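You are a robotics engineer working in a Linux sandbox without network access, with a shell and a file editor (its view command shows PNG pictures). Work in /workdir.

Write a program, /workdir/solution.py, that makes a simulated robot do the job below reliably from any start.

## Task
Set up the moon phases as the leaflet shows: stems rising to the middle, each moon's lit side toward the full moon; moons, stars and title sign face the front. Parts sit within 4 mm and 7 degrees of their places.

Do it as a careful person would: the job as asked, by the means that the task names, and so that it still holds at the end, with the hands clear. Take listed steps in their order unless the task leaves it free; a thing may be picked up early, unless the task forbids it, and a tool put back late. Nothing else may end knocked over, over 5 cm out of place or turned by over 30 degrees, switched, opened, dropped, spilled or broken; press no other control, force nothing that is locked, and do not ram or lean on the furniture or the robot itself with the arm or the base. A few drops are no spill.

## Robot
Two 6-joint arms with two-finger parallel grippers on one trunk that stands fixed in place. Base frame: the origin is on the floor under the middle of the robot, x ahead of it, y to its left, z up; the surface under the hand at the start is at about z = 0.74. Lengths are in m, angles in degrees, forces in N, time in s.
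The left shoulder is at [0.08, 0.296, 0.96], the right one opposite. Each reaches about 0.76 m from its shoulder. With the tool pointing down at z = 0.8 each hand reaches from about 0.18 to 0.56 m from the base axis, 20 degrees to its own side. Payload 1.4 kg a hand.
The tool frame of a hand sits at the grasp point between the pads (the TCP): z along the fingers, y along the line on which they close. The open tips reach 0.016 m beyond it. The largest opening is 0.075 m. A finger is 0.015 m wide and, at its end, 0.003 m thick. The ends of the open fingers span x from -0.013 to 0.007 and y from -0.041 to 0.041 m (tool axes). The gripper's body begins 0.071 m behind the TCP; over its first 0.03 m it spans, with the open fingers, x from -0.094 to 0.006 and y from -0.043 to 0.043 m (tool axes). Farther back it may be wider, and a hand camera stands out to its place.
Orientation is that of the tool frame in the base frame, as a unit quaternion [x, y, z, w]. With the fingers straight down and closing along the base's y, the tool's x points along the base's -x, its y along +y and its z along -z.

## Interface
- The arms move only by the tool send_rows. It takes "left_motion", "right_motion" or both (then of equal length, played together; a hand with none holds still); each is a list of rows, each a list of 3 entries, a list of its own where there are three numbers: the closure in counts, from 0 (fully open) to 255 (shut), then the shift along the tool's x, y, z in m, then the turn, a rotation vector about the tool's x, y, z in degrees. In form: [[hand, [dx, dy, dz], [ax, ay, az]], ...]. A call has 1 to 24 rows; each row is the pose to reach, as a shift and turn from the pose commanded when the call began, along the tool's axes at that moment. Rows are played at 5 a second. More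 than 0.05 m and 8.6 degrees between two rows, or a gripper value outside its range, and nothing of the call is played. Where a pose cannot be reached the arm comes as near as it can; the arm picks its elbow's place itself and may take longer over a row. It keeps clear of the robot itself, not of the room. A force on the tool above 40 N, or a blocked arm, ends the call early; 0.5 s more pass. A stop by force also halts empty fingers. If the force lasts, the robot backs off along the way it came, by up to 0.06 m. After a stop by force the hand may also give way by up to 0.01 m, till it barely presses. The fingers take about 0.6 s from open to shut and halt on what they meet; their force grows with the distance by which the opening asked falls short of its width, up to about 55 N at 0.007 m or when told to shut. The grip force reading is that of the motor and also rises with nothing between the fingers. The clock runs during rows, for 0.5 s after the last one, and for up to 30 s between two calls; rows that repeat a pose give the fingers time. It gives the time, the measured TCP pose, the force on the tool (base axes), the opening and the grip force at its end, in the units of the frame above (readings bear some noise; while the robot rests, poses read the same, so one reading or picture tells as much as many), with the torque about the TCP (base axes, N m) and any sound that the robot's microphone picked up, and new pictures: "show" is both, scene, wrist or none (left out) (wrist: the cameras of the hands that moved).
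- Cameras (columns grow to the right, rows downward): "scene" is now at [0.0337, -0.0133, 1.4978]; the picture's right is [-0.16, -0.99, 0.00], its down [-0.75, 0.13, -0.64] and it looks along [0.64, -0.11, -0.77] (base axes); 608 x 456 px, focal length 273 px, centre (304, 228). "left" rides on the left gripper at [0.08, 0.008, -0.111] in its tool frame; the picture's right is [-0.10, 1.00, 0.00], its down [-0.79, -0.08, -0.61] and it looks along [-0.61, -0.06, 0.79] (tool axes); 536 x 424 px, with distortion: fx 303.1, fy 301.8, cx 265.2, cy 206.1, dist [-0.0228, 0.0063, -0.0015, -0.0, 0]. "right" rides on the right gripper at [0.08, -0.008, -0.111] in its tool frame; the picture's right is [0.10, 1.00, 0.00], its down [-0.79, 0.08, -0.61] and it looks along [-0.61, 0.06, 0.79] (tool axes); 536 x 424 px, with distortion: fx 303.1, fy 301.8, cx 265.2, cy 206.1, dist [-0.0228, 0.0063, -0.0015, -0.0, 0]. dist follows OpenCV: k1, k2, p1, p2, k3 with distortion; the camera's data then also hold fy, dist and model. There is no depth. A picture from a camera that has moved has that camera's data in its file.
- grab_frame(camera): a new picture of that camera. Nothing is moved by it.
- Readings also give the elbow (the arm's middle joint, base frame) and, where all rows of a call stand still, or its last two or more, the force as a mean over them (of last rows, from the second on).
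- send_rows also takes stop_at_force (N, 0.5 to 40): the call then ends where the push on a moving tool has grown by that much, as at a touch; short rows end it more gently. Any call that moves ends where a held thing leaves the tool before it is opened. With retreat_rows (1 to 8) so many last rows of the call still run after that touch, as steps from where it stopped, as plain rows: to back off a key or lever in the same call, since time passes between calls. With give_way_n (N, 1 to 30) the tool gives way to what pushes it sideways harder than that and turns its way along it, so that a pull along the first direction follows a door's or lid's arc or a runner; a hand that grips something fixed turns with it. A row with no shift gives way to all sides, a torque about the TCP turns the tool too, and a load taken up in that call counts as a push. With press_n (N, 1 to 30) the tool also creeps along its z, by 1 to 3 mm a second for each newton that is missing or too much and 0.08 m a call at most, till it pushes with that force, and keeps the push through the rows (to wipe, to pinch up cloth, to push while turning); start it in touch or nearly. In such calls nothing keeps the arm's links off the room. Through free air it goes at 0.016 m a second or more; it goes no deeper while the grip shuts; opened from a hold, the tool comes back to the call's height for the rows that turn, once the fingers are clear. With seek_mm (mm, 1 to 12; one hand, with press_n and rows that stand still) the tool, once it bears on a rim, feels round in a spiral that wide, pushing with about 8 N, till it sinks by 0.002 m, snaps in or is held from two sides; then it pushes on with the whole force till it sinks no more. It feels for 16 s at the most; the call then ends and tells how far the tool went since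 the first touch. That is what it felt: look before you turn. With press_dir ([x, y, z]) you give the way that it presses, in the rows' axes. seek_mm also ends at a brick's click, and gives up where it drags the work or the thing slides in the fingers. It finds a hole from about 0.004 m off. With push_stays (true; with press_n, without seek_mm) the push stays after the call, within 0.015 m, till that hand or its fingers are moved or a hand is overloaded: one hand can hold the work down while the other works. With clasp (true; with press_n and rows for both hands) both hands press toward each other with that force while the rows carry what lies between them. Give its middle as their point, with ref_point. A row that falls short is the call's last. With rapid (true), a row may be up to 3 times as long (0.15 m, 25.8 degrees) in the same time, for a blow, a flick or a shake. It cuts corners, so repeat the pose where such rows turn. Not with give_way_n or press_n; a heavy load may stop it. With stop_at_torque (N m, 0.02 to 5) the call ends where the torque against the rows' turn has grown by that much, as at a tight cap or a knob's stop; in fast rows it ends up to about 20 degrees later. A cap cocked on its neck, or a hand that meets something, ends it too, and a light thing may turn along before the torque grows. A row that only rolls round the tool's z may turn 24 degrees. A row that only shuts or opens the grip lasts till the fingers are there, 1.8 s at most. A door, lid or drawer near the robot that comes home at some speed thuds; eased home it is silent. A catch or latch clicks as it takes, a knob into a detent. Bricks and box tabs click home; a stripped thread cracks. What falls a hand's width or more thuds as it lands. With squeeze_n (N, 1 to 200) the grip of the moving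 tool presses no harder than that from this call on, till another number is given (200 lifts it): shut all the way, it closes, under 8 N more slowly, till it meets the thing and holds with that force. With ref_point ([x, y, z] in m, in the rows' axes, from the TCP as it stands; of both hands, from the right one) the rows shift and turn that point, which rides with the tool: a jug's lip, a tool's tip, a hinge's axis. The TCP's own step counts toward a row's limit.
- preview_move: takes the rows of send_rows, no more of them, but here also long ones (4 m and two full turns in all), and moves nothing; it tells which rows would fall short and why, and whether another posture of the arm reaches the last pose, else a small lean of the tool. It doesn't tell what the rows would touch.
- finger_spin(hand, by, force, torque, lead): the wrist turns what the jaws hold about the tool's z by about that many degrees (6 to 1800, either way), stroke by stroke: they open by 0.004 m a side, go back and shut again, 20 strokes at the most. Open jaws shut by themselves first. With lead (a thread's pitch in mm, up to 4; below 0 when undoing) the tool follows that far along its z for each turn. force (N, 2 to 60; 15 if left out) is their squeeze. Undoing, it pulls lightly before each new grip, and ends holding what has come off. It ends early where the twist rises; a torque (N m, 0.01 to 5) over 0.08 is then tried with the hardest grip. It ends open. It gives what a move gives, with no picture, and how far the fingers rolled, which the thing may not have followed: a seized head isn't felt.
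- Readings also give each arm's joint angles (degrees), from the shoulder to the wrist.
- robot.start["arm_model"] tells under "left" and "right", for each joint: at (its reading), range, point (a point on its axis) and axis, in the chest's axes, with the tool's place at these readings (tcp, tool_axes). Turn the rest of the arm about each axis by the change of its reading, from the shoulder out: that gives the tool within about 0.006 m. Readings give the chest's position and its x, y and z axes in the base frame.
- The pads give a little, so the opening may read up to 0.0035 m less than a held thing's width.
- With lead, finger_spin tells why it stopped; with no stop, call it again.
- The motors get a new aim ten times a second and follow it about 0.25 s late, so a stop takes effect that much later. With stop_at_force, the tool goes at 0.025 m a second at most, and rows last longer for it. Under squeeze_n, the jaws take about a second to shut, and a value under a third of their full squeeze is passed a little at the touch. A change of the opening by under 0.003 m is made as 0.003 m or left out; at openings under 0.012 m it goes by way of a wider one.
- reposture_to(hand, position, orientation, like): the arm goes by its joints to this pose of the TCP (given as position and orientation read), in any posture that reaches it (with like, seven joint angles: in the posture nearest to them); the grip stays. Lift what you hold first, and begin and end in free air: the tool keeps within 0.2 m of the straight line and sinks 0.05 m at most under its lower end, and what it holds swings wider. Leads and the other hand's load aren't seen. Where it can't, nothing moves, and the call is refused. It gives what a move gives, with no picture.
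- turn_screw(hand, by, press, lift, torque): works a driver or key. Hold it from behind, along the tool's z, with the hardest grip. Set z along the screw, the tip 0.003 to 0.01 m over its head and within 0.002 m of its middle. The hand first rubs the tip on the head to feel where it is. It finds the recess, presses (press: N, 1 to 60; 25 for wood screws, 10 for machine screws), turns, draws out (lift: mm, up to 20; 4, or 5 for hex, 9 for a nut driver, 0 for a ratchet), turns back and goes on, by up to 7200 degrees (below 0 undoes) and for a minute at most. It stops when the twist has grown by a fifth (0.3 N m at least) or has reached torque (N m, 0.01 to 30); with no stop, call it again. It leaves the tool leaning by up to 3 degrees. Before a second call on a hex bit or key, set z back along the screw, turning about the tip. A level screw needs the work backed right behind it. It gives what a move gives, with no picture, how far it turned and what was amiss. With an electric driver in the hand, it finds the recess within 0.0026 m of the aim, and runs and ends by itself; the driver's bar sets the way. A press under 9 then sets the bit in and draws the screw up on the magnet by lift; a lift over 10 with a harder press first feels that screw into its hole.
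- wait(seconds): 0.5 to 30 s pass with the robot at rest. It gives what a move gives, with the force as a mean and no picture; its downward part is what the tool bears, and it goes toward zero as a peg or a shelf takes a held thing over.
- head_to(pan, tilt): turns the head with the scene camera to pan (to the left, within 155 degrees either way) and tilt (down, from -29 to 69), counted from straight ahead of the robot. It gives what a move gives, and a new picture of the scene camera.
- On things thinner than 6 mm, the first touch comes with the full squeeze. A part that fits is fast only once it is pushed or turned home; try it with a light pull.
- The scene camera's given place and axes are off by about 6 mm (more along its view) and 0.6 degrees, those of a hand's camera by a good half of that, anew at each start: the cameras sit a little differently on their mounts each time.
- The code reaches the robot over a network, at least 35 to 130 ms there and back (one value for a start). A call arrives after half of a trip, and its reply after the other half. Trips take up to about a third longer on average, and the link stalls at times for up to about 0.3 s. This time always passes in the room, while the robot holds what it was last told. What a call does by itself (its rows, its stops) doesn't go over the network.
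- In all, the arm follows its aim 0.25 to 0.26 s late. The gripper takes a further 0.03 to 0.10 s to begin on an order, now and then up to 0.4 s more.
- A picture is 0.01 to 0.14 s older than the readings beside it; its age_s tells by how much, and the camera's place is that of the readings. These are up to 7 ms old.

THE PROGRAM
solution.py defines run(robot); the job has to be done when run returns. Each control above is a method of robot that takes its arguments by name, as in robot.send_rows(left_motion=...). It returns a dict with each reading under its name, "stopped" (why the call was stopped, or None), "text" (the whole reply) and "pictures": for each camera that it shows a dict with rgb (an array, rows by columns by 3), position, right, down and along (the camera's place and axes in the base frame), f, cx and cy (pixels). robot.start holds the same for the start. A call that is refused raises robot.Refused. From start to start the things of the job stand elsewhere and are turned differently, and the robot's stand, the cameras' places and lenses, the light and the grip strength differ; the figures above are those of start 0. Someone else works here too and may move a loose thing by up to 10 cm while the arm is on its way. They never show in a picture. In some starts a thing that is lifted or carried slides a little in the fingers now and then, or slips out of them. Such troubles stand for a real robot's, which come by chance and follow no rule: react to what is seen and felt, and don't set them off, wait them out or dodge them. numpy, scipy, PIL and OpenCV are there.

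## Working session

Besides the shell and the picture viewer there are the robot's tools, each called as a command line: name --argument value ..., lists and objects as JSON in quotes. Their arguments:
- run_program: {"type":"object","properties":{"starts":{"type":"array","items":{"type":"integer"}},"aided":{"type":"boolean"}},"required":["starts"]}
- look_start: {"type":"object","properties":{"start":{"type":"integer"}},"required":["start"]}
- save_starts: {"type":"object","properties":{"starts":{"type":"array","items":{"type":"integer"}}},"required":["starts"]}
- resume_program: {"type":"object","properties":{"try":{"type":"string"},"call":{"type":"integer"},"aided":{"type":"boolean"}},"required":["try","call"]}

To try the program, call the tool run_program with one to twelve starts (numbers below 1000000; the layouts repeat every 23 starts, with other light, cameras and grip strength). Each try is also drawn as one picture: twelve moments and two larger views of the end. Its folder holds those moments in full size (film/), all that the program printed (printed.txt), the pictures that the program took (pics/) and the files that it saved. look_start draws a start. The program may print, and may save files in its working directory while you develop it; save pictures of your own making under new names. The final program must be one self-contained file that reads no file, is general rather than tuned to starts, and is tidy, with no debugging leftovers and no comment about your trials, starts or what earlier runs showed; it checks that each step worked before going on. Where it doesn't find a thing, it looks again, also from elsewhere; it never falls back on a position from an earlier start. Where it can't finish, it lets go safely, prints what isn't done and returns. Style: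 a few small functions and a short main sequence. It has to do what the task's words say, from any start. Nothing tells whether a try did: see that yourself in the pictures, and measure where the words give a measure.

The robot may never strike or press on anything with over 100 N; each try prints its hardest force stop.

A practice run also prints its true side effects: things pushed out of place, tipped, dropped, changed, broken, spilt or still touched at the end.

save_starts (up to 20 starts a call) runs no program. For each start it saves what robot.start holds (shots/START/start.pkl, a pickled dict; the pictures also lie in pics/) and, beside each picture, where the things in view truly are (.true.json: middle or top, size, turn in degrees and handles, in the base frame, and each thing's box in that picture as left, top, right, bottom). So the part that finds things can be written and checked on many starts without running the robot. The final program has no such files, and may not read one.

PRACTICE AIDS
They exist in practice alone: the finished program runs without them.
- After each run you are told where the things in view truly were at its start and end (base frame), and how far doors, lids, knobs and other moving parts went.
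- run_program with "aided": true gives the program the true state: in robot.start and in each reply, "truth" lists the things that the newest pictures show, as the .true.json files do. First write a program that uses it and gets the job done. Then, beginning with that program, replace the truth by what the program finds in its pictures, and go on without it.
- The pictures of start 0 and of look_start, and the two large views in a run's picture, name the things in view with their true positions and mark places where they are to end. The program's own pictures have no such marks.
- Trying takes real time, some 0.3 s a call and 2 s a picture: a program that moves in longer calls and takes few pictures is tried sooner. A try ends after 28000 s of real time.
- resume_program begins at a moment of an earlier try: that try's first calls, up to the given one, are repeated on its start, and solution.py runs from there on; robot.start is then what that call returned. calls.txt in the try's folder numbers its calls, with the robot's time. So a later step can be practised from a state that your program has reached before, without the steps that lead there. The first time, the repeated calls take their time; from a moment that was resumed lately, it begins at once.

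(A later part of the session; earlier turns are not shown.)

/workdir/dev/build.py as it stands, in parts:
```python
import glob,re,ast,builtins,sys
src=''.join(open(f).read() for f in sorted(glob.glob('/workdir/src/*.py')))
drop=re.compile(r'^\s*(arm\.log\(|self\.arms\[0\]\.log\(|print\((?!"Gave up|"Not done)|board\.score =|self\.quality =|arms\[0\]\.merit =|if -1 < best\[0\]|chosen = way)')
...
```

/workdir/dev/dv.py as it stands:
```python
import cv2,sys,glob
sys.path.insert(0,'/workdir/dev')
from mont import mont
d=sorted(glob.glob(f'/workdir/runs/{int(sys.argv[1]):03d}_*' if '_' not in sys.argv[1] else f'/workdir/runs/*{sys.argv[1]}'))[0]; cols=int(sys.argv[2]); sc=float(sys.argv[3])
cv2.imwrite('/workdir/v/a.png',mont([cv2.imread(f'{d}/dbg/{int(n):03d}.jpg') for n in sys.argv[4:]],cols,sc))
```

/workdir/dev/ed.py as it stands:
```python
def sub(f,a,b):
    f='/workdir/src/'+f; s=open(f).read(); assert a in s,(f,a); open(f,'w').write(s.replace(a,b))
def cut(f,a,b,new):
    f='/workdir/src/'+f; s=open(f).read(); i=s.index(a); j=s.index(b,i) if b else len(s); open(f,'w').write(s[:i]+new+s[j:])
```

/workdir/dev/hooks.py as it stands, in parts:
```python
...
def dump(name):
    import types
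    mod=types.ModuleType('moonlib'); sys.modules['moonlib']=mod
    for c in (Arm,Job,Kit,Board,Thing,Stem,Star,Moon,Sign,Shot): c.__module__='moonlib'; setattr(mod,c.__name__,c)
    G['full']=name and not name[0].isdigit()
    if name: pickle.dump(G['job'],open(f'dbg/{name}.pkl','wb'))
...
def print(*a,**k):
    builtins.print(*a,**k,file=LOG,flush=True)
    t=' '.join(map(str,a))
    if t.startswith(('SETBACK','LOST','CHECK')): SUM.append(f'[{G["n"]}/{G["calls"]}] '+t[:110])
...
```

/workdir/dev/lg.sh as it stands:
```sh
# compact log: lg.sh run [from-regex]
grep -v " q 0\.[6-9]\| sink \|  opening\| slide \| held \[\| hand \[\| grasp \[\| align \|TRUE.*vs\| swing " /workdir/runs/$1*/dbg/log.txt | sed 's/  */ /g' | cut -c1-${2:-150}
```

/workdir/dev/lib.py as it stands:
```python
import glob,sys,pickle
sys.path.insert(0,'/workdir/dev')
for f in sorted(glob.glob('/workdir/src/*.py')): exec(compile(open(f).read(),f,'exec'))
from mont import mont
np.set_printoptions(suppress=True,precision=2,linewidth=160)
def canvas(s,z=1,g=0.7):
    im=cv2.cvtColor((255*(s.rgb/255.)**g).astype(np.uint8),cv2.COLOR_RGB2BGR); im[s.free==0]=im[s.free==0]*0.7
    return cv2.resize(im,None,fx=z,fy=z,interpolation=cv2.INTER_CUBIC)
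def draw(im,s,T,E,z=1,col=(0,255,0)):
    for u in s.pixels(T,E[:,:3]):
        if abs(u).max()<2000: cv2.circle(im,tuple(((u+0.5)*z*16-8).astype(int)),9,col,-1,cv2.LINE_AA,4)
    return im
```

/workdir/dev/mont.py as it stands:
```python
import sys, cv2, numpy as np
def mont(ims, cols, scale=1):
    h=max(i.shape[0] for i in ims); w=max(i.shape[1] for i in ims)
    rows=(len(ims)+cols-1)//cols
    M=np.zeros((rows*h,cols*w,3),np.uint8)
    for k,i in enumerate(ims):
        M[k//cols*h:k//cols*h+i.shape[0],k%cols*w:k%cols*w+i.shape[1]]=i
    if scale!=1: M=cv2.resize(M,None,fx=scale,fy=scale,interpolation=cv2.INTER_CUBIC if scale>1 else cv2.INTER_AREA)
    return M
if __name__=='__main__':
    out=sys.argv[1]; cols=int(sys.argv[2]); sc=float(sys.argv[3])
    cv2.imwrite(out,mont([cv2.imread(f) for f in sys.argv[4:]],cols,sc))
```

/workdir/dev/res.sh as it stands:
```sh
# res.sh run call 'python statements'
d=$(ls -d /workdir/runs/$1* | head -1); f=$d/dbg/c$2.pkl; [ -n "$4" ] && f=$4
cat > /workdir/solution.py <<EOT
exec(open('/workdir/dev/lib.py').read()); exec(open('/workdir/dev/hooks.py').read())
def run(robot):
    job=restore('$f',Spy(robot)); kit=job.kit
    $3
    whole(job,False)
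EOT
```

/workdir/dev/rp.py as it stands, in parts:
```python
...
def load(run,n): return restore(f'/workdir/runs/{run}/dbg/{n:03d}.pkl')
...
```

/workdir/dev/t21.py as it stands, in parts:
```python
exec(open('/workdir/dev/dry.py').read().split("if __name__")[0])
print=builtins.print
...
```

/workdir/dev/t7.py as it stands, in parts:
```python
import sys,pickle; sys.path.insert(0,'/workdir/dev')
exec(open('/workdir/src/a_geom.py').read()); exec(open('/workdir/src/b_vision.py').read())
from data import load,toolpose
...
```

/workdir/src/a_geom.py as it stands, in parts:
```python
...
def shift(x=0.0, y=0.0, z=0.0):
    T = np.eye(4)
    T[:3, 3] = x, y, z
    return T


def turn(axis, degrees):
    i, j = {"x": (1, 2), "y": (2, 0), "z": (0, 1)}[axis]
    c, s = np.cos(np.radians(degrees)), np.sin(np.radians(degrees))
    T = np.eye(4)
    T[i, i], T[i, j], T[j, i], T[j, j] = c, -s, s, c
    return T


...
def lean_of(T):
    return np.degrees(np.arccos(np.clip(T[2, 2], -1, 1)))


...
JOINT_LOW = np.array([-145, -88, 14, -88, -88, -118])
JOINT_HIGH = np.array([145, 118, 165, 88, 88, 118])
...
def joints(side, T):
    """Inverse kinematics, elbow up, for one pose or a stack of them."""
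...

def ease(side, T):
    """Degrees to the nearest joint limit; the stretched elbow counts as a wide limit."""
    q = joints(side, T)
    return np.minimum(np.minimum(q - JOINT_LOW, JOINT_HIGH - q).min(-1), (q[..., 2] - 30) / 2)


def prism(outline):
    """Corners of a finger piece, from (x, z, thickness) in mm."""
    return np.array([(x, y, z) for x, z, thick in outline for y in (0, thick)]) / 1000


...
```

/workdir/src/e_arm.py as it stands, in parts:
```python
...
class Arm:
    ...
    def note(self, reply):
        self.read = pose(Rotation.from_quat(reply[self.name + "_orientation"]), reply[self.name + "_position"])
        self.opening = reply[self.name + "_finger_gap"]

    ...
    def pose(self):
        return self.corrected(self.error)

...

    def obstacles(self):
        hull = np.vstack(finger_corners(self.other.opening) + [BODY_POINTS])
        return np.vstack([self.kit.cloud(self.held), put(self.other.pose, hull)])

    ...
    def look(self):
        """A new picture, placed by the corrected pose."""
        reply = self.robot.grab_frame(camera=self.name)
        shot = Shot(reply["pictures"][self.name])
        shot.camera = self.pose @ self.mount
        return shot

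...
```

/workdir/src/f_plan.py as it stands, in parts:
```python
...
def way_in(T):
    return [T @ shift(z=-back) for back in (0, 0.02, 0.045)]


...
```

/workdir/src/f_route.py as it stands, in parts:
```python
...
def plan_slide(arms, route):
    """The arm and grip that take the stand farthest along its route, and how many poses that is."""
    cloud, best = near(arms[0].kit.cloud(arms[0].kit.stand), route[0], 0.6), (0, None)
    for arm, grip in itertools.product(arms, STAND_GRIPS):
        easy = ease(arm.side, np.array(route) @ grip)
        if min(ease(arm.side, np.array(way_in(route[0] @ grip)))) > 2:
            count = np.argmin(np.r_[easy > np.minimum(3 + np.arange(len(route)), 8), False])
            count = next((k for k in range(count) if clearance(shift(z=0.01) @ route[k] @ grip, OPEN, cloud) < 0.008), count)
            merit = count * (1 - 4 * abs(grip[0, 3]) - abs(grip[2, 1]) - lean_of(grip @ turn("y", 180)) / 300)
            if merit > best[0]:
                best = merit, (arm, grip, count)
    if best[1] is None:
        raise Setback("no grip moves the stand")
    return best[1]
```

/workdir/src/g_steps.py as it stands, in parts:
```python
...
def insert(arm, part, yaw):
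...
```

View /workdir/v/a.png

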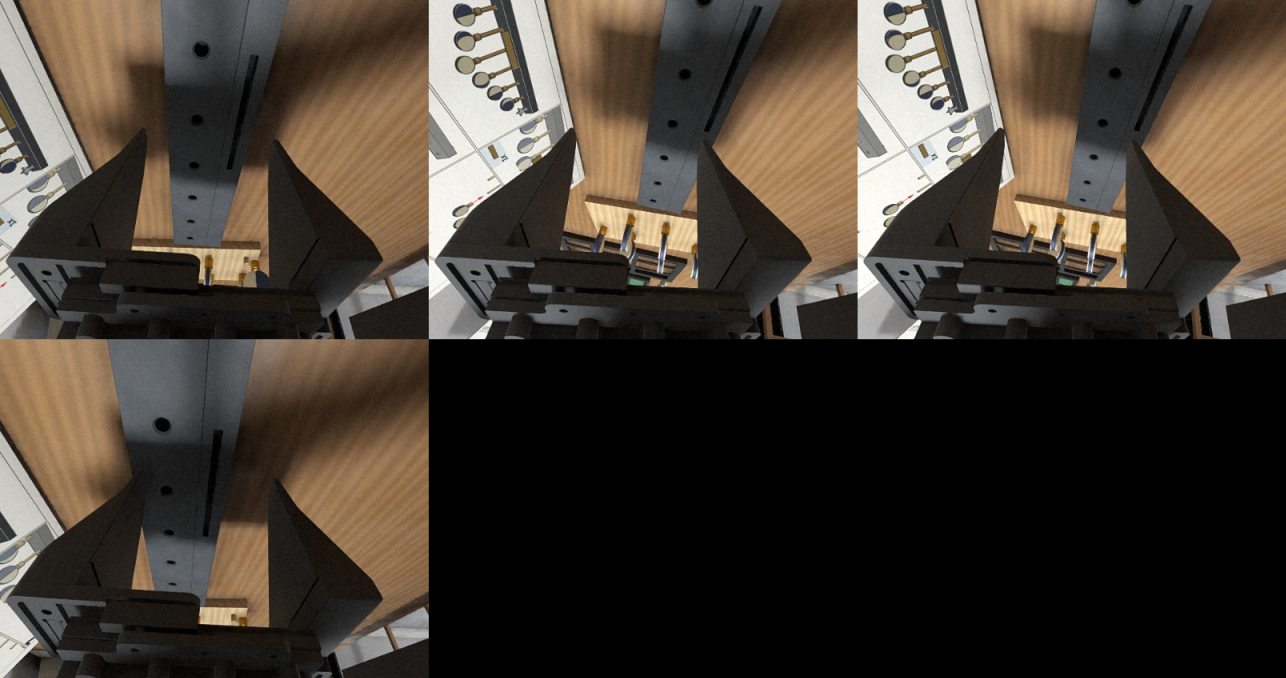

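```bash
cd /workdir && cat > solution.py <<'E'
def run(robot):
    for k in range(8):
        o=robot.grab_frame(camera='right'); p=o['pictures']['right']; print(o['taken'],p['position'],p.get('age_s'),o['text'][:100])
    o=robot.wait(seconds=0.5); print(o['clock'],o['right_position'],o['right_joint angles'])
    o=robot.grab_frame(camera='right')
E
```

```text
(no output)
```

resume_program --try "048_start21" --call 93

```text
start 21: the program ran to its end; ended at 127 s after 10 calls; force stops 0; side effects: none; picture: runs/050_start21/film.png
truly, at the start (base frame, m): slate stand middle [0.5, -0.028, 0.753], turned -90.0 degrees; shortest stem middle [0.393, -0.394, 0.769], turned 98.0 degrees; crescent moon middle [0.479, 0.263, 0.783], turned -84.0 degrees; short stem middle [0.449, -0.33, 0.78], turned 98.0 degrees; half moon middle [0.592, 0.331, 0.783], turned 96.0 degrees; tall stem middle [0.529, -0.43, 0.791], turned 98.0 degrees; gibbous moon middle [0.411, 0.326, 0.783], turned -84.0 degrees; tallest stem middle [0.521, -0.375, 0.802], turned 98.0 degrees; full moon middle [0.537, 0.33, 0.783], turned -121.0 degrees; tall stem middle [0.465, -0.439, 0.791], turned 98.0 degrees; gibbous moon middle [0.539, 0.26, 0.783], turned 96.0 degrees; short stem middle [0.513, -0.321, 0.78], turned 98.0 degrees; half moon middle [0.402, 0.26, 0.783], turned 23.0 degrees; shortest stem middle [0.385, -0.34, 0.769], turned 98.0 degrees; crescent moon middle [0.47, 0.342, 0.783], turned -84.0 degrees; star pin middle [0.4, -0.448, 0.772], turned -82.0 degrees
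truly, at the end (base frame, m): slate stand middle [0.5, -0.028, 0.753], turned -90.0 degrees; crescent moon middle [0.479, 0.263, 0.783], turned -84.0 degrees; half moon middle [0.592, 0.331, 0.783], turned 96.0 degrees; tall stem middle [0.529, -0.43, 0.791], turned 98.0 degrees; gibbous moon middle [0.411, 0.326, 0.783], turned -84.0 degrees; full moon middle [0.537, 0.33, 0.783], turned -121.0 degrees; tall stem middle [0.465, -0.439, 0.791], turned 98.0 degrees; gibbous moon middle [0.539, 0.26, 0.783], turned 96.0 degrees; half moon middle [0.402, 0.26, 0.783], turned 23.0 degrees; crescent moon middle [0.47, 0.342, 0.783], turned -84.0 degrees; star pin middle [0.4, -0.448, 0.772], turned -82.0 degrees; title sign middle [0.347, -0.164, 0.76], turned -71.0 degrees; slotted block middle [0.347, -0.164, 0.747], turned -71.0 degrees; leaflet middle [0.719, -0.028, 0.873], turned -89.0 degrees; stem rack middle [0.459, -0.384, 0.749], turned -82.0 degrees; moon rack middle [0.504, 0.301, 0.752], turned -84.0 degrees
 [ 0.5198 -0.1432  0.8957] 0.048 taken
 [ 0.5198 -0.1431  0.8955] 0.035 taken
 [ 0.5198 -0.1431  0.8955] 0.035 taken
 [ 0.5199 -0.1431  0.8956] 0.045 taken
 [ 0.5199 -0.1431  0.8955] 0.045 taken
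 [ 0.5199 -0.1431  0.8955] 0.022 taken
 [ 0.5199 -0.1431  0.8955] 0.032 taken
 [ 0.5199 -0.1431  0.8955] 0.032 taken
126.6 [0.5032, -0.0489, 0.7974] [31.0, 78.4, 0.0, 19.0, 82.2, 81.4, -59.9]
```

```bash
cd /workdir && python - <<'E'
import cv2,glob,sys
sys.path.insert(0,'dev')
from mont import mont
b=sorted(glob.glob('runs/050_start21/pics/*right.png'))
cv2.imwrite('v/a.png',mont([cv2.imread(f) for f in b],5,0.5))
E
```

```text
(no output)
```

View /workdir/v/a.png

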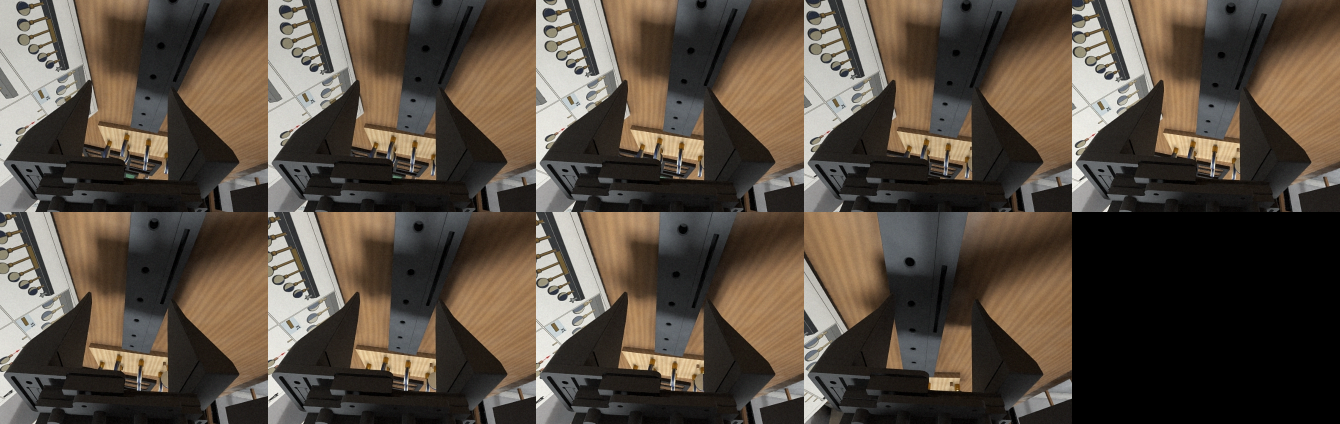

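```bash
cd /workdir && cat > /tmp/t.py <<'E'
exec(open('/workdir/dev/rp.py').read())
for run in sys.argv[1:]:
    out=[]; n=0
    for f in sorted(glob.glob(f'/workdir/runs/{run}/dbg/[0-9]*.pkl')):
        n=int(os.path.basename(f)[:-4]); dump(None); j=pickle.load(open(f,'rb')); a=[a for a in j.arms if a.name==j.last[0]][0]
        q=joints(a.side,a.read)[2]
        if q<36: out.append(f'{n}{a.name[0]}:{q:.0f}/{joints(a.side,a.pose)[2]:.0f}')
    print(run,[np.round(np.r_[a.usual[:6],a.usual[6:]*1000]).astype(int).tolist() for a in j.arms if hasattr(a,'usual')],' '.join(out))
E
python /tmp/t.py 048_start18 048_start19 048_start26 040_start6 $(ls runs | grep '^03[0-5]'); grep -n "ease(" src/*.py | wc -l
```

```text
048_start18 [[-1, 0, 0, 2, -1, 3, 4, -3, 2], [0, 0, 0, 1, -1, 2, -4, 3, 1]] 
048_start19 [[0, 0, 0, 2, 0, -1, 6, 5, 1], [-1, 0, 0, 0, 0, 0, -6, -5, 0]] 260r:29/39 261r:29/31 263r:36/38 269r:24/32
048_start26 [[1, -1, 0, -3, 2, -2, -5, 4, -2], [0, 0, 0, -1, 0, -4, 5, -4, -1]] 258l:34/43
040_start6 [[0, 0, 0, 0, -1, 0, 1, 0, 0], [0, 0, -1, -2, 1, 0, -1, 0, -1]] 
030_start14 [] 
031_start14 [] 
032_start17 [] 
033_start14 [] 
033_start17 [] 
033_start22 [] 226l:35/39
033_start6 [] 
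034_start17 [] 
035_start11 [[1, 0, 0, 1, 0, -2, -1, -2, 1], [1, 0, 0, 1, 2, -3, 1, 2, 1]] 
035_start6 [[0, 0, 0, 0, -1, 0, 1, 0, 0], [0, 0, -1, -2, 1, 0, -1, 0, -1]] 
14
```

```bash
cd /workdir && bash dev/lg.sh 048_start19 170 | sed -n '/PART 9[0-9][0-9] /,$p' | grep -v "final\|  off \|merits\|stands\|in hand\|seated" | head -90
```

```text
PART 966 14 star
 place -150
 [267] r stand q 0.59 [-0.2 0.8 -0.7 0.3 -0.2 0.1]
 twist star left 0.008 tilt 45 [ 0. -0. 0.05] -30.861316531219273 -30.861316531219273 0.6257096482986451
PART 1023 15 star
star right 0.008 tilt 0 [-0. 0. 0.05] 0 1.296573608442646
 place 30
 [288] r stand q 0.55 [-0.1 -0.5 0.7 -0.2 0.1 -0.2]
 twist star right 0.008 tilt 0 [-0. 0. 0.05] -30.039373269503592 -30.039373269503592 0.9007341813705081
 [297] r stand q 0.56 [ 0.6 0.3 0.4 -0.3 0. -0.7]
PART 1090 16 title sign
title sign right 0.004 tilt 0 [-0.02 -0. 0.03] 0 0.8714499290882951
SETBACK the right arm finds no way
 lit full moon 0.0 0.0
 lit gibbous moon 41.5464831477139 -40.459644701691346
 lit gibbous moon 44.763087494136585 -36.83043691295505
 lit half moon 91.64127236004427 -59.194585132610484
 lit half moon 83.6363945944646 -67.3822572223853
 lit crescent moon 133.4487375192525 99.27361428505118
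 lit crescent moon 147.22746329285422 102.09187086812685
PART 1193 12 crescent moon
 twist crescent moon right 0.009 tilt 0 [ 0. -0. 0.06] -3.924761765644007 -3.924761765644007 0.8268335020619827
 [307] r stand q 0.50 [-1. -2.7 -2.5 -0.2 0.2 -0.6]
PART 1209 16 title sign
title sign right 0.004 tilt 0 [-0.02 -0. 0.03] 0 0.8665089637397698
SETBACK the right arm finds no way
 lit full moon 0.0 0.0
 lit gibbous moon 49.56168205223115 -52.54151062972346
 lit gibbous moon 47.54492689157102 -44.433954938777774
 lit half moon 108.05418890083902 -73.33611621980761
 lit half moon 83.89666728002948 -72.08054703321963
 lit crescent moon 141.4722875362919 94.43758032368908
 lit crescent moon 108.09140681974262 70.32962881740914
PART 1313 16 title sign
title sign right 0.004 tilt 0 [-0.02 -0. 0.03] 0 0.8331494012889447
 place 0
TEXT 1336 stopped in row 18 (right hand): the held thing left the tool; the commanded pose is now the measured one
SETBACK right arm: the title sign has slipped out
PART 1347 16 title sign
 new spot [ 285. -135. 752.] 37.369484
 new spot [287.5 -75. 752. ] 23.83432
 new spot [ 345. -137.5 752. ] 7.9613924
 found title sign 0.5292137377189867 [ 293.79 -114.55 742.66] 113.46317508336313
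 [323] r slotted block q 0.59 [ 3.1 -15.9 -10.9 1.8 0.9 1.1]
 found title sign 0.21490768413638595 [357.56 -62.03 808.34] 95.78775001060758
 [327] r slotted block q 0.50 [-0.3 13.3 -0.5 -1.2 -0.8 -0. ]
 found title sign 0.343226472655339 [352. -95.89 811.34] 91.34549117879779
 found title sign 0.3269230769230769 [ 406.12 -171.33 786.25] 51.66868023480592
 [335] r slotted block q 0.55 [ 0.9 1.8 -1.8 -0.1 -0.1 0.6]
 found title sign 0.29003897922698274 [ 280.55 -158.97 752.33] 93.63983667277824
 found title sign 0.04000642218726733 [ 285.59 -116.22 750.13] 4.970410120784701
 [343] r slotted block q 0.53 [ 0.3 -0.4 -2. 0. 0.1 0.2]
 found title sign 0.01092896174863388 [ 288.42 -114.31 767.82] 8.142916622710393
 found title sign 0.18053826883834898 [ 288.12 -184.67 749.5 ] 73.37192678168674
 [351] r slotted block q 0.55 [ 0.4 13.4 4.1 -0.8 0.7 -2.9]
 found title sign 0.2581967213114754 [287.54 -99.23 746.76] 121.28516526627317
 [355] r slotted block q 0.59 [ 2.1 -13.2 6.8 1.5 -1. 1.3]
 found title sign 0.3303769401330377 [ 281.06 -116.75 779.9 ] 108.25902438260559
 [359] r slotted block q 0.55 [-1.1 -0.2 1.2 -0.2 0.2 2.5]
 found title sign 0.5125414749671673 [ 285.39 -125.11 762.94] 115.96808834843296
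 found title sign 0.36254980079681276 [ 402.4 -200.38 797.42] 78.14480841005661
SETBACK the title sign is nowhere to be seen
 lit full moon 0.0 0.0
 lit gibbous moon 23.935775974977158 -49.22778649971698
 lit gibbous moon 53.52694795215672 -43.79160065002225
 lit half moon 82.15828587931995 -70.62976966275868
 lit half moon 103.16649312293697 -77.84789000120102
 lit crescent moon 96.88231475141802 70.52602154234896
 lit crescent moon 160.47125941248464 106.71929501469631
CHECK ['half moon 2.0mm yaw 0 tilt 4', 'half moon 2.2mm yaw 1 tilt 3', 'crescent moon 2.2mm yaw -1 tilt 3', 'crescent moon 2.2mm yaw 1 tilt 4', 'title sign 68.5mm yaw 4 t
LOST undone ['title sign']
```

```bash
cd /workdir && python dev/dv.py 048_start19 3 0.55 318 319 320 321 322 362; bash dev/lg.sh 048_start19 170 | grep -n -B8 -A3 "finds no way" | head -24; cat src/d_survey.py
```

```text
146- merits [(array([45., 65., 46., 55.]), np.float64(25.0)), (array([45., 65., 46., 55.]), np.float64(25.0))] [-0. 0. 0.]
147- merits [(array([52., 74., 47., 55.]), np.float64(28.0))] [ 0. -0. -0.]
148- merits [(array([63., 78., 45., 55.]), np.float64(35.0))] [-0. 0. 0.]
149- [252] l seated [ 0.5 -0.2 -10.7 -0. -1.8 -0.9]
150- [254] l stands [ 0.1 -0. -0.2 -0. 1.2 -2. ]
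151-PART 859 14 star
152-star right 0.008 tilt 15 [-0. 0. 0.05] 0 0.08832173549687815
153- place -150
154:SETBACK the right arm finds no way
155-PART 966 14 star
156- place -150
157- merits [(array([71., 93., 65., 79.]), np.float64(42.0)), (array([72., 93., 59., 77.]), np.float64(37.0))] [ 0.39 0.05 -0.51]
--
173- merits [(array([44., 62., 52., 55.]), np.float64(32.0))] [-0. 0. 0.]
174- [289] r seated [ -0.1 -0.7 -17.8 -0.7 0.4 0.2]
175- [291] r stands [-0.1 0. -0. 0.1 0.1 30. ]
176- twist star right 0.008 tilt 0 [-0. 0. 0.05] -30.039373269503592 -30.039373269503592 0.9007341813705081
177- [297] r stand q 0.56 [ 0.6 0.3 0.4 -0.3 0. -0.7]
178- [299] r stands [-0. 0.1 -0. 0.2 -0. -0.8]
179-PART 1090 16 title sign
180-title sign right 0.004 tilt 0 [-0.02 -0. 0.03] 0 0.8714499290882951
181:SETBACK the right arm finds no way
182- [303] l final full moon [ 0.1 0.6 0.1 0.2 -2. 178.9]
183- [303] l final gibbous moon [ 0.3 0.2 0. -0.9 -0.6 0.4]


# ---------------------------------------------------------------- map of the table

CELL = 0.0025
MAP_X, MAP_Y = np.arange(0.15, 0.9, CELL), np.arange(-0.7, 0.7, CELL)


def table_map(shot, height):
    """The picture as seen from straight above: its tones, less those of the bare table."""
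    spots = lattice(MAP_X, MAP_Y, [TABLE + height]).reshape(len(MAP_X), len(MAP_Y), 3)
    pixels = shot.pixels(np.eye(4), spots)
    tone = tones(sample(shot.rgb, pixels))
    middle = (abs(spots[..., 0] - 0.42) < 0.22) & (abs(spots[..., 1]) < 0.4)
    return (tone - np.median(tone[middle], 0)) * sample(shot.free, pixels)[..., None]


def rectangle(likeness, size, border=0.0125):
    """The place and yaw at which a rectangle stands out best from its border, and by how much."""
    inner = np.round(np.array(size[:2]) / CELL / 2).astype(int) * 2 + 1
    outer, best = inner + 2 * round(border / CELL), (-1, None)
    middle = np.array(likeness.shape[::-1]) / 2
    for yaw in range(-180, 0, 3):
        warp = cv2.getRotationMatrix2D(tuple(middle), -yaw, 1) + [[0, 0, 300 - middle[0]], [0, 0, 300 - middle[1]]]
        turned = cv2.warpAffine(likeness.astype(np.float32), warp, (600, 600))
        inside, whole = (cv2.boxFilter(turned, -1, tuple(box_size[::-1]), normalize=False) for box_size in (inner, outer))
        score = inside / inner.prod() - (whole - inside) / (outer.prod() - inner.prod())
        _, top, _, at = cv2.minMaxLoc(score.astype(np.float32))
        if top > best[0]:
            column, row = cv2.invertAffineTransform(warp) @ [*at, 1]
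            best = top, upright(MAP_X[0] + row * CELL, MAP_Y[0] + column * CELL, TABLE, yaw)
    return best


def footprint(T, size, margin=0.0):
    local = put(inv(T), lattice(MAP_X, MAP_Y, [TABLE]))[:, :2]
    return (abs(local) < np.array(size[:2]) / 2 + margin).all(1).reshape(len(MAP_X), len(MAP_Y))


def find_leaflet(kit, tone):
    """The leaflet is the large white patch; its lower edge stands on the table and it leans back from there."""
    paper = ((tone[..., 0] > 0.05) & (tone[..., 1] > 0.17) & (tone[..., 2] > 0.2)).astype(np.uint8)
    paper[:, abs(MAP_Y) > 0.45] = 0
    count, labels, stats, _ = cv2.connectedComponentsWithStats(paper)
    if count < 2 or stats[1:, cv2.CC_STAT_AREA].max() < 1500:
        return np.zeros(paper.shape, bool)
    rows, columns = np.nonzero(labels == 1 + stats[1:, cv2.CC_STAT_AREA].argmax())
    hull = cv2.convexHull(np.c_[columns, rows].astype(np.int32))
    corners = cv2.approxPolyDP(hull, 4, True)[:, 0]
    corners = np.c_[MAP_X[corners[:, 1]], MAP_Y[corners[:, 0]]]
    sides = [(a, b) for a, b in zip(corners, np.roll(corners, -1, 0)) if abs(a - b)[1] > max(0.2, abs(a - b)[0])]
    a, b = sorted(min(sides, key=lambda s: s[0][0] + s[1][0]), key=lambda p: -p[1])
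    kit.leaflet.local = upright(*(a + b) / 2, TABLE, np.degrees(np.arctan2(*(b - a)[::-1])))
    kit.leaflet.points = put(turn("x", -20), lattice(span(-0.215, 0.215, 0.012), [0], span(0, 0.29, 0.012)))
    return cv2.dilate(cv2.fillConvexPoly(np.zeros_like(paper), hull, 1), np.ones((5, 5))) > 0


def level(T):
    return upright(T[0, 3], T[1, 3], TABLE, yaw_of(T))


def settle_board(kit, shot, board, T):
    """Fits a board both ways round; a board seen before keeps its way."""
    ways = [T, T @ turn("z", 180)]
    if board.local is not None:
        ways = [min(ways, key=lambda M: abs(wrap(yaw_of(M) - yaw_of(board.local))))]
    elif board in (kit.block, kit.moon_rack):
        ways = [T]
    fits = [fit([shot], kit.model(board), M, [0.01, 0.01, 0.002, 0.3, 0.3, 3], (3, 2, 2)) for M in ways]
    board.local = level(max(fits, key=lambda found: found[1])[0])


def map_table(kit, shot):
    """Finds the leaflet and the boards in a picture of the head camera; gives those that it misses."""
    missing, taken = [], find_leaflet(kit, table_map(shot, 0))
    tone = table_map(shot, 0.016)
    light, grey, blue = tone.transpose(2, 0, 1)
    slate = np.clip((grey - 0.12) / 0.12, 0, 1) * (light < 0.2)
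    brass = np.clip(-blue / 0.15, 0, 1) * (grey > 0)
    wood = np.maximum(np.clip((grey - 0.6 * np.maximum(blue, 0)) / 0.08, 0, 1) * (blue < 0.17), brass)
    wood *= ~cv2.dilate(cv2.morphologyEx((slate > 0.9).astype(np.uint8), cv2.MORPH_OPEN, np.ones((15, 15))),
                        np.ones((5, 5))).astype(bool)
    filled = cv2.morphologyEx(wood, cv2.MORPH_CLOSE, np.ones((13, 13))) / 2 + wood / 2
    left = np.clip(0.5 + MAP_Y / 0.2, 0.3, 1)
    for board, likeness in ((kit.stand, slate), (kit.moon_rack, filled * left), (kit.stem_rack, wood), (kit.block, wood)):
        score, T = rectangle(likeness * ~taken, board.size)
        board.score = score
        if score < 0.3:
            missing.append(board)
            continue
        settle_board(kit, shot, board, T)
        taken |= footprint(board.local, board.size, 0.008)
    return missing
```

View /workdir/v/a.png

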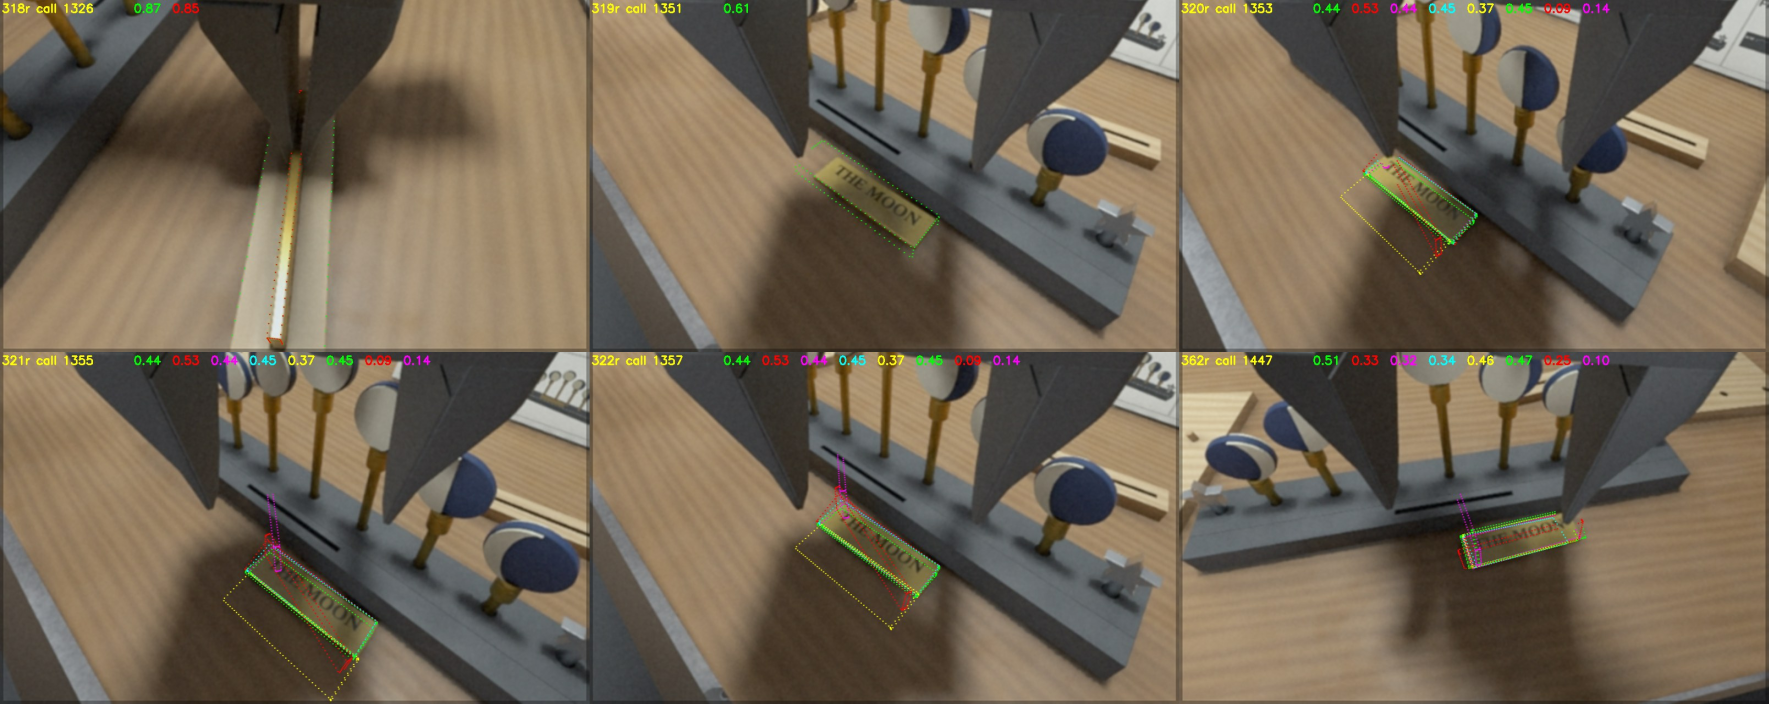

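```bash
cd /workdir && cat > /tmp/e.py <<'E'
exec(open('/workdir/dev/ed.py').read())
import re,glob
cut('a_geom.py','def ease(side, T):','def prism','')
sub('e_arm.py','''    def obstacles(self):''','''    def ease(self, T):
        """Degrees to the nearest joint limit; the stretched elbow counts as a wide limit."""
        q = joints(self.side, shift(*-self.usual[6:]) @ T) - self.usual[:6]
        return np.minimum(np.minimum(q - JOINT_LOW, JOINT_HIGH - q).min(-1), (q[..., 2] - 24) / 2.5)

    def obstacles(self):''')
for f in glob.glob('/workdir/src/*.py')+['/workdir/dev/dry.py']:
    s=open(f).read(); t=re.sub(r'ease\((\w+)\.side, ?',r'\1.ease(',s)
    if t!=s: open(f,'w').write(t)
sub('e_arm.py','''        """A new picture, placed by the corrected pose."""
''','''        """A new picture, placed by the corrected pose. A stretched arm is given time to come to rest."""
        if joints(self.side, self.read)[2] < 32:
            self.note(self.robot.wait(seconds=1.5))
''')
sub('f_route.py','''        if min(arm.ease(np.array(way_in(route[0] @ grip)))) > 2:
''','''        first = min(arm.ease(np.array(way_in(route[0] @ grip))))
        if first > 3:
''')
sub('f_route.py','''abs(grip[2, 1]) - lean_of(grip @ turn("y", 180)) / 300)
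''','''abs(grip[2, 1]) - lean_of(grip @ turn("y", 180)) / 300) * min(0.4 + first / 20, 1)
''')
E
python /tmp/e.py; grep -n "ease(" src/*.py | cut -c1-170; ls runs/048_start19/dbg/c*.pkl | tail -7
bash dev/res.sh 048_start19 1090 "
    def can_play(self,aims):
        t=self.robot.preview_move(**self.rows(aims[::-(1 + len(aims) // 24)][::-1]))['text']
        if 'fall short' in t: print('PREVIEW',len(aims),t[:330],joints(self.side,aims[-1]))
        return 'fall short' not in t
    Arm.can_play=can_play
    try: job.set_part(kit.sign)
    except Setback as e: print('SETBACK',e)
    return finish()"
```

```text
src/e_arm.py:35:    def ease(self, T):
src/f_plan.py:8:    score = min(arm.ease(np.array(poses)).min() / 10, 1.3)
src/f_plan.py:58:            score = -3 + min(arm.ease(np.array([T, over])).min() / 10, clearance(T, width + SPARE, cloud) / 0.005, 0)
src/f_route.py:61:        easy = arm.ease(np.array(route) @ grip)
src/f_route.py:62:        first = min(arm.ease(np.array(way_in(route[0] @ grip))))
src/g_steps.py:81:    easy, best = arm.ease(np.array([T for _, T in options])), []
src/g_steps.py:105:    poses = [P for P in poses if arm.ease(P) > 0] or poses[:1]
src/g_steps.py:144:def release(arm, part, width, watched=False):
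src/g_steps.py:163:            arm.glide(max(ways, key=lambda T: min(arm.ease(T), 3)), step=0.002)
src/g_steps.py:264:    release(arm, part, width, watched=True)
src/g_steps.py:309:            release(arm, part, width)
src/h_loose.py:27:    rooms = np.array([min(min(arm.room(P, arm.gap, cloud), arm.ease(P) / 300, 0.02)
src/h_loose.py:195:        return np.minimum(arm.ease(poses @ grip), arm.ease(poses @ grip @ shift(z=-0.07)) + 4)
src/h_loose.py:281:        if min(arm.ease(T), arm.ease(shift(z=0.04) @ T)) > 5 and clearance(T, 0.05, cloud) > 0.0035:
runs/048_start19/dbg/c628.pkl
runs/048_start19/dbg/c707.pkl
runs/048_start19/dbg/c747.pkl
runs/048_start19/dbg/c823.pkl
runs/048_start19/dbg/c85.pkl
runs/048_start19/dbg/c859.pkl
runs/048_start19/dbg/c966.pkl
```

resume_program --try "048_start19" --call 1090 --aided true

```text
start 19: the program ran to its end; ended at 1375 s after 75 calls; force stops 0; side effects: none; picture: runs/051_start19/film.png
truly, at the start (base frame, m): slate stand middle [0.425, -0.031, 0.753], turned 15.0 degrees; shortest stem middle [0.423, -0.393, 0.769], turned 88.0 degrees; crescent moon middle [0.41, 0.212, 0.783], turned -100.0 degrees; short stem middle [0.49, -0.34, 0.78], turned 88.0 degrees; half moon middle [0.543, 0.262, 0.783], turned 78.0 degrees; tall stem middle [0.551, -0.452, 0.791], turned 88.0 degrees; gibbous moon middle [0.362, 0.291, 0.783], turned -100.0 degrees; tallest stem middle [0.553, -0.398, 0.802], turned 88.0 degrees; full moon middle [0.481, 0.271, 0.783], turned -100.0 degrees; tall stem middle [0.486, -0.45, 0.791], turned 88.0 degrees; gibbous moon middle [0.467, 0.193, 0.783], turned 80.0 degrees; short stem middle [0.555, -0.343, 0.78], turned 88.0 degrees; half moon middle [0.349, 0.212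, 0.783], turned 80.0 degrees; shortest stem middle [0.425, -0.338, 0.769], turned 88.0 degrees; crescent moon middle [0.423, 0.291, 0.783], turned -100.0 degrees; star pin middle [0.421, -0.448, 0.772], turned -92.0 degrees
truly, at the end (base frame, m): slate stand middle [0.348, -0.065, 0.753], turned -90.0 degrees; crescent moon middle [0.359, -0.213, 0.815], turned 91.0 degrees; half moon middle [0.358, -0.163, 0.837], turned 90.0 degrees; tall stem middle [0.358, -0.015, 0.795], turned 171.0 degrees; gibbous moon middle [0.358, -0.115, 0.858], turned 91.0 degrees; tallest stem middle [0.358, -0.065, 0.806], turned 142.0 degrees; full moon middle [0.358, -0.065, 0.88], turned -90.0 degrees; tall stem middle [0.358, -0.115, 0.795], turned 103.0 degrees; gibbous moon middle [0.358, -0.015, 0.858], turned -88.0 degrees; half moon middle [0.357, 0.033, 0.837], turned -89.0 degrees; crescent moon middle [0.357, 0.083, 0.815], turned -90.0 degrees; star pin middle [0.359, -0.26, 0.776], turned -89.0 degrees; star pin middle [0.357, 0.13, 0.776], turned 90.0 degrees; title sign middle [0.491, -0.215, 0.76], turned -81.0 degrees; slotted block middle [0.491, -0.215, 0.747], turned -81.0 degrees; stem rack middle [0.49, -0.396, 0.749], turned -92.0 degrees
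[0/75] SETBACK the right arm finds no way
```

```bash
cd /workdir && cut -c1-450 runs/051*/dbg/log.txt | head -12; grep -c PREVIEW runs/051*/dbg/log.txt
```

```text
PART 0 16 title sign
title sign right 0.004 tilt 0 [-0.02 -0.    0.03] 0 0.8714499290882951
PREVIEW 29 right hand would fall short: row 14, 15 (row 14: joint 6 at its end (1 is at the shoulder); short by 0.01 m and 157.0 degrees; another posture of the arm reaches the last pose) [ 18.37  47.    75.2   57.74  -0.4  -80.03]
PREVIEW 30 right hand would fall short: row 14, 15 (row 14: joint 6 at its end (1 is at the shoulder); short by 0.01 m and 150.0 degrees; another posture of the arm reaches the last pose) [ 18.37  47.    75.2   57.74  -0.4  -80.03]
PREVIEW 29 right hand would fall short: row 14, 15 (row 14: joint 6 at its end (1 is at the shoulder); short by 0.011 m and 157.0 degrees; another posture of the arm reaches the last pose) [ 18.37  47.    75.2   57.74  -0.4  -80.03]
PREVIEW 32 right hand would fall short: row 14, 15, 16 (row 14: joint 6 at its end (1 is at the shoulder); short by 0.01 m and 149.0 degrees; another posture of the arm reaches the last pose) [ 18.37  47.    75.2   57.74  -0.4  -80.03]
PREVIEW 30 right hand would fall short: row 14, 15 (row 14: joint 6 at its end (1 is at the shoulder); short by 0.01 m and 150.0 degrees; another posture of the arm reaches the last pose) [ 18.37  47.    75.2   57.74  -0.4  -80.03]
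PREVIEW 31 right hand would fall short: row 15, 16 (row 15: joint 6 at its end (1 is at the shoulder); short by 0.012 m and 157.0 degrees; another posture of the arm reaches the last pose) [ 18.37  47.    75.2   57.74  -0.4  -80.03]
PREVIEW 32 right hand would fall short: row 14, 15, 16 (row 14: joint 6 at its end (1 is at the shoulder); short by 0.01 m and 149.0 degrees; another posture of the arm reaches the last pose) [ 18.37  47.    75.2   57.74  -0.4  -80.03]
PREVIEW 32 right hand would fall short: row 15, 16 (row 15: joint 6 at its end (1 is at the shoulder); short by 0.011 m and 150.0 degrees; another posture of the arm reaches the last pose) [ 18.37  47.    75.2   57.74  -0.4  -80.03]
PREVIEW 34 right hand would fall short: row 14, 15, 16, 17 (row 14: joint 6 at its end (1 is at the shoulder); short by 0.009 m and 148.0 degrees; another posture of the arm reaches the last pose) [ 18.37  47.    75.2   57.74  -0.4  -80.03]
PREVIEW 32 right hand would fall short: row 15, 16 (row 15: joint 6 at its end (1 is at the shoulder); short by 0.014 m and 157.0 degrees; another posture of the arm reaches the last pose) [ 18.37  47.    75.2   57.74  -0.4  -80.03]
75
```

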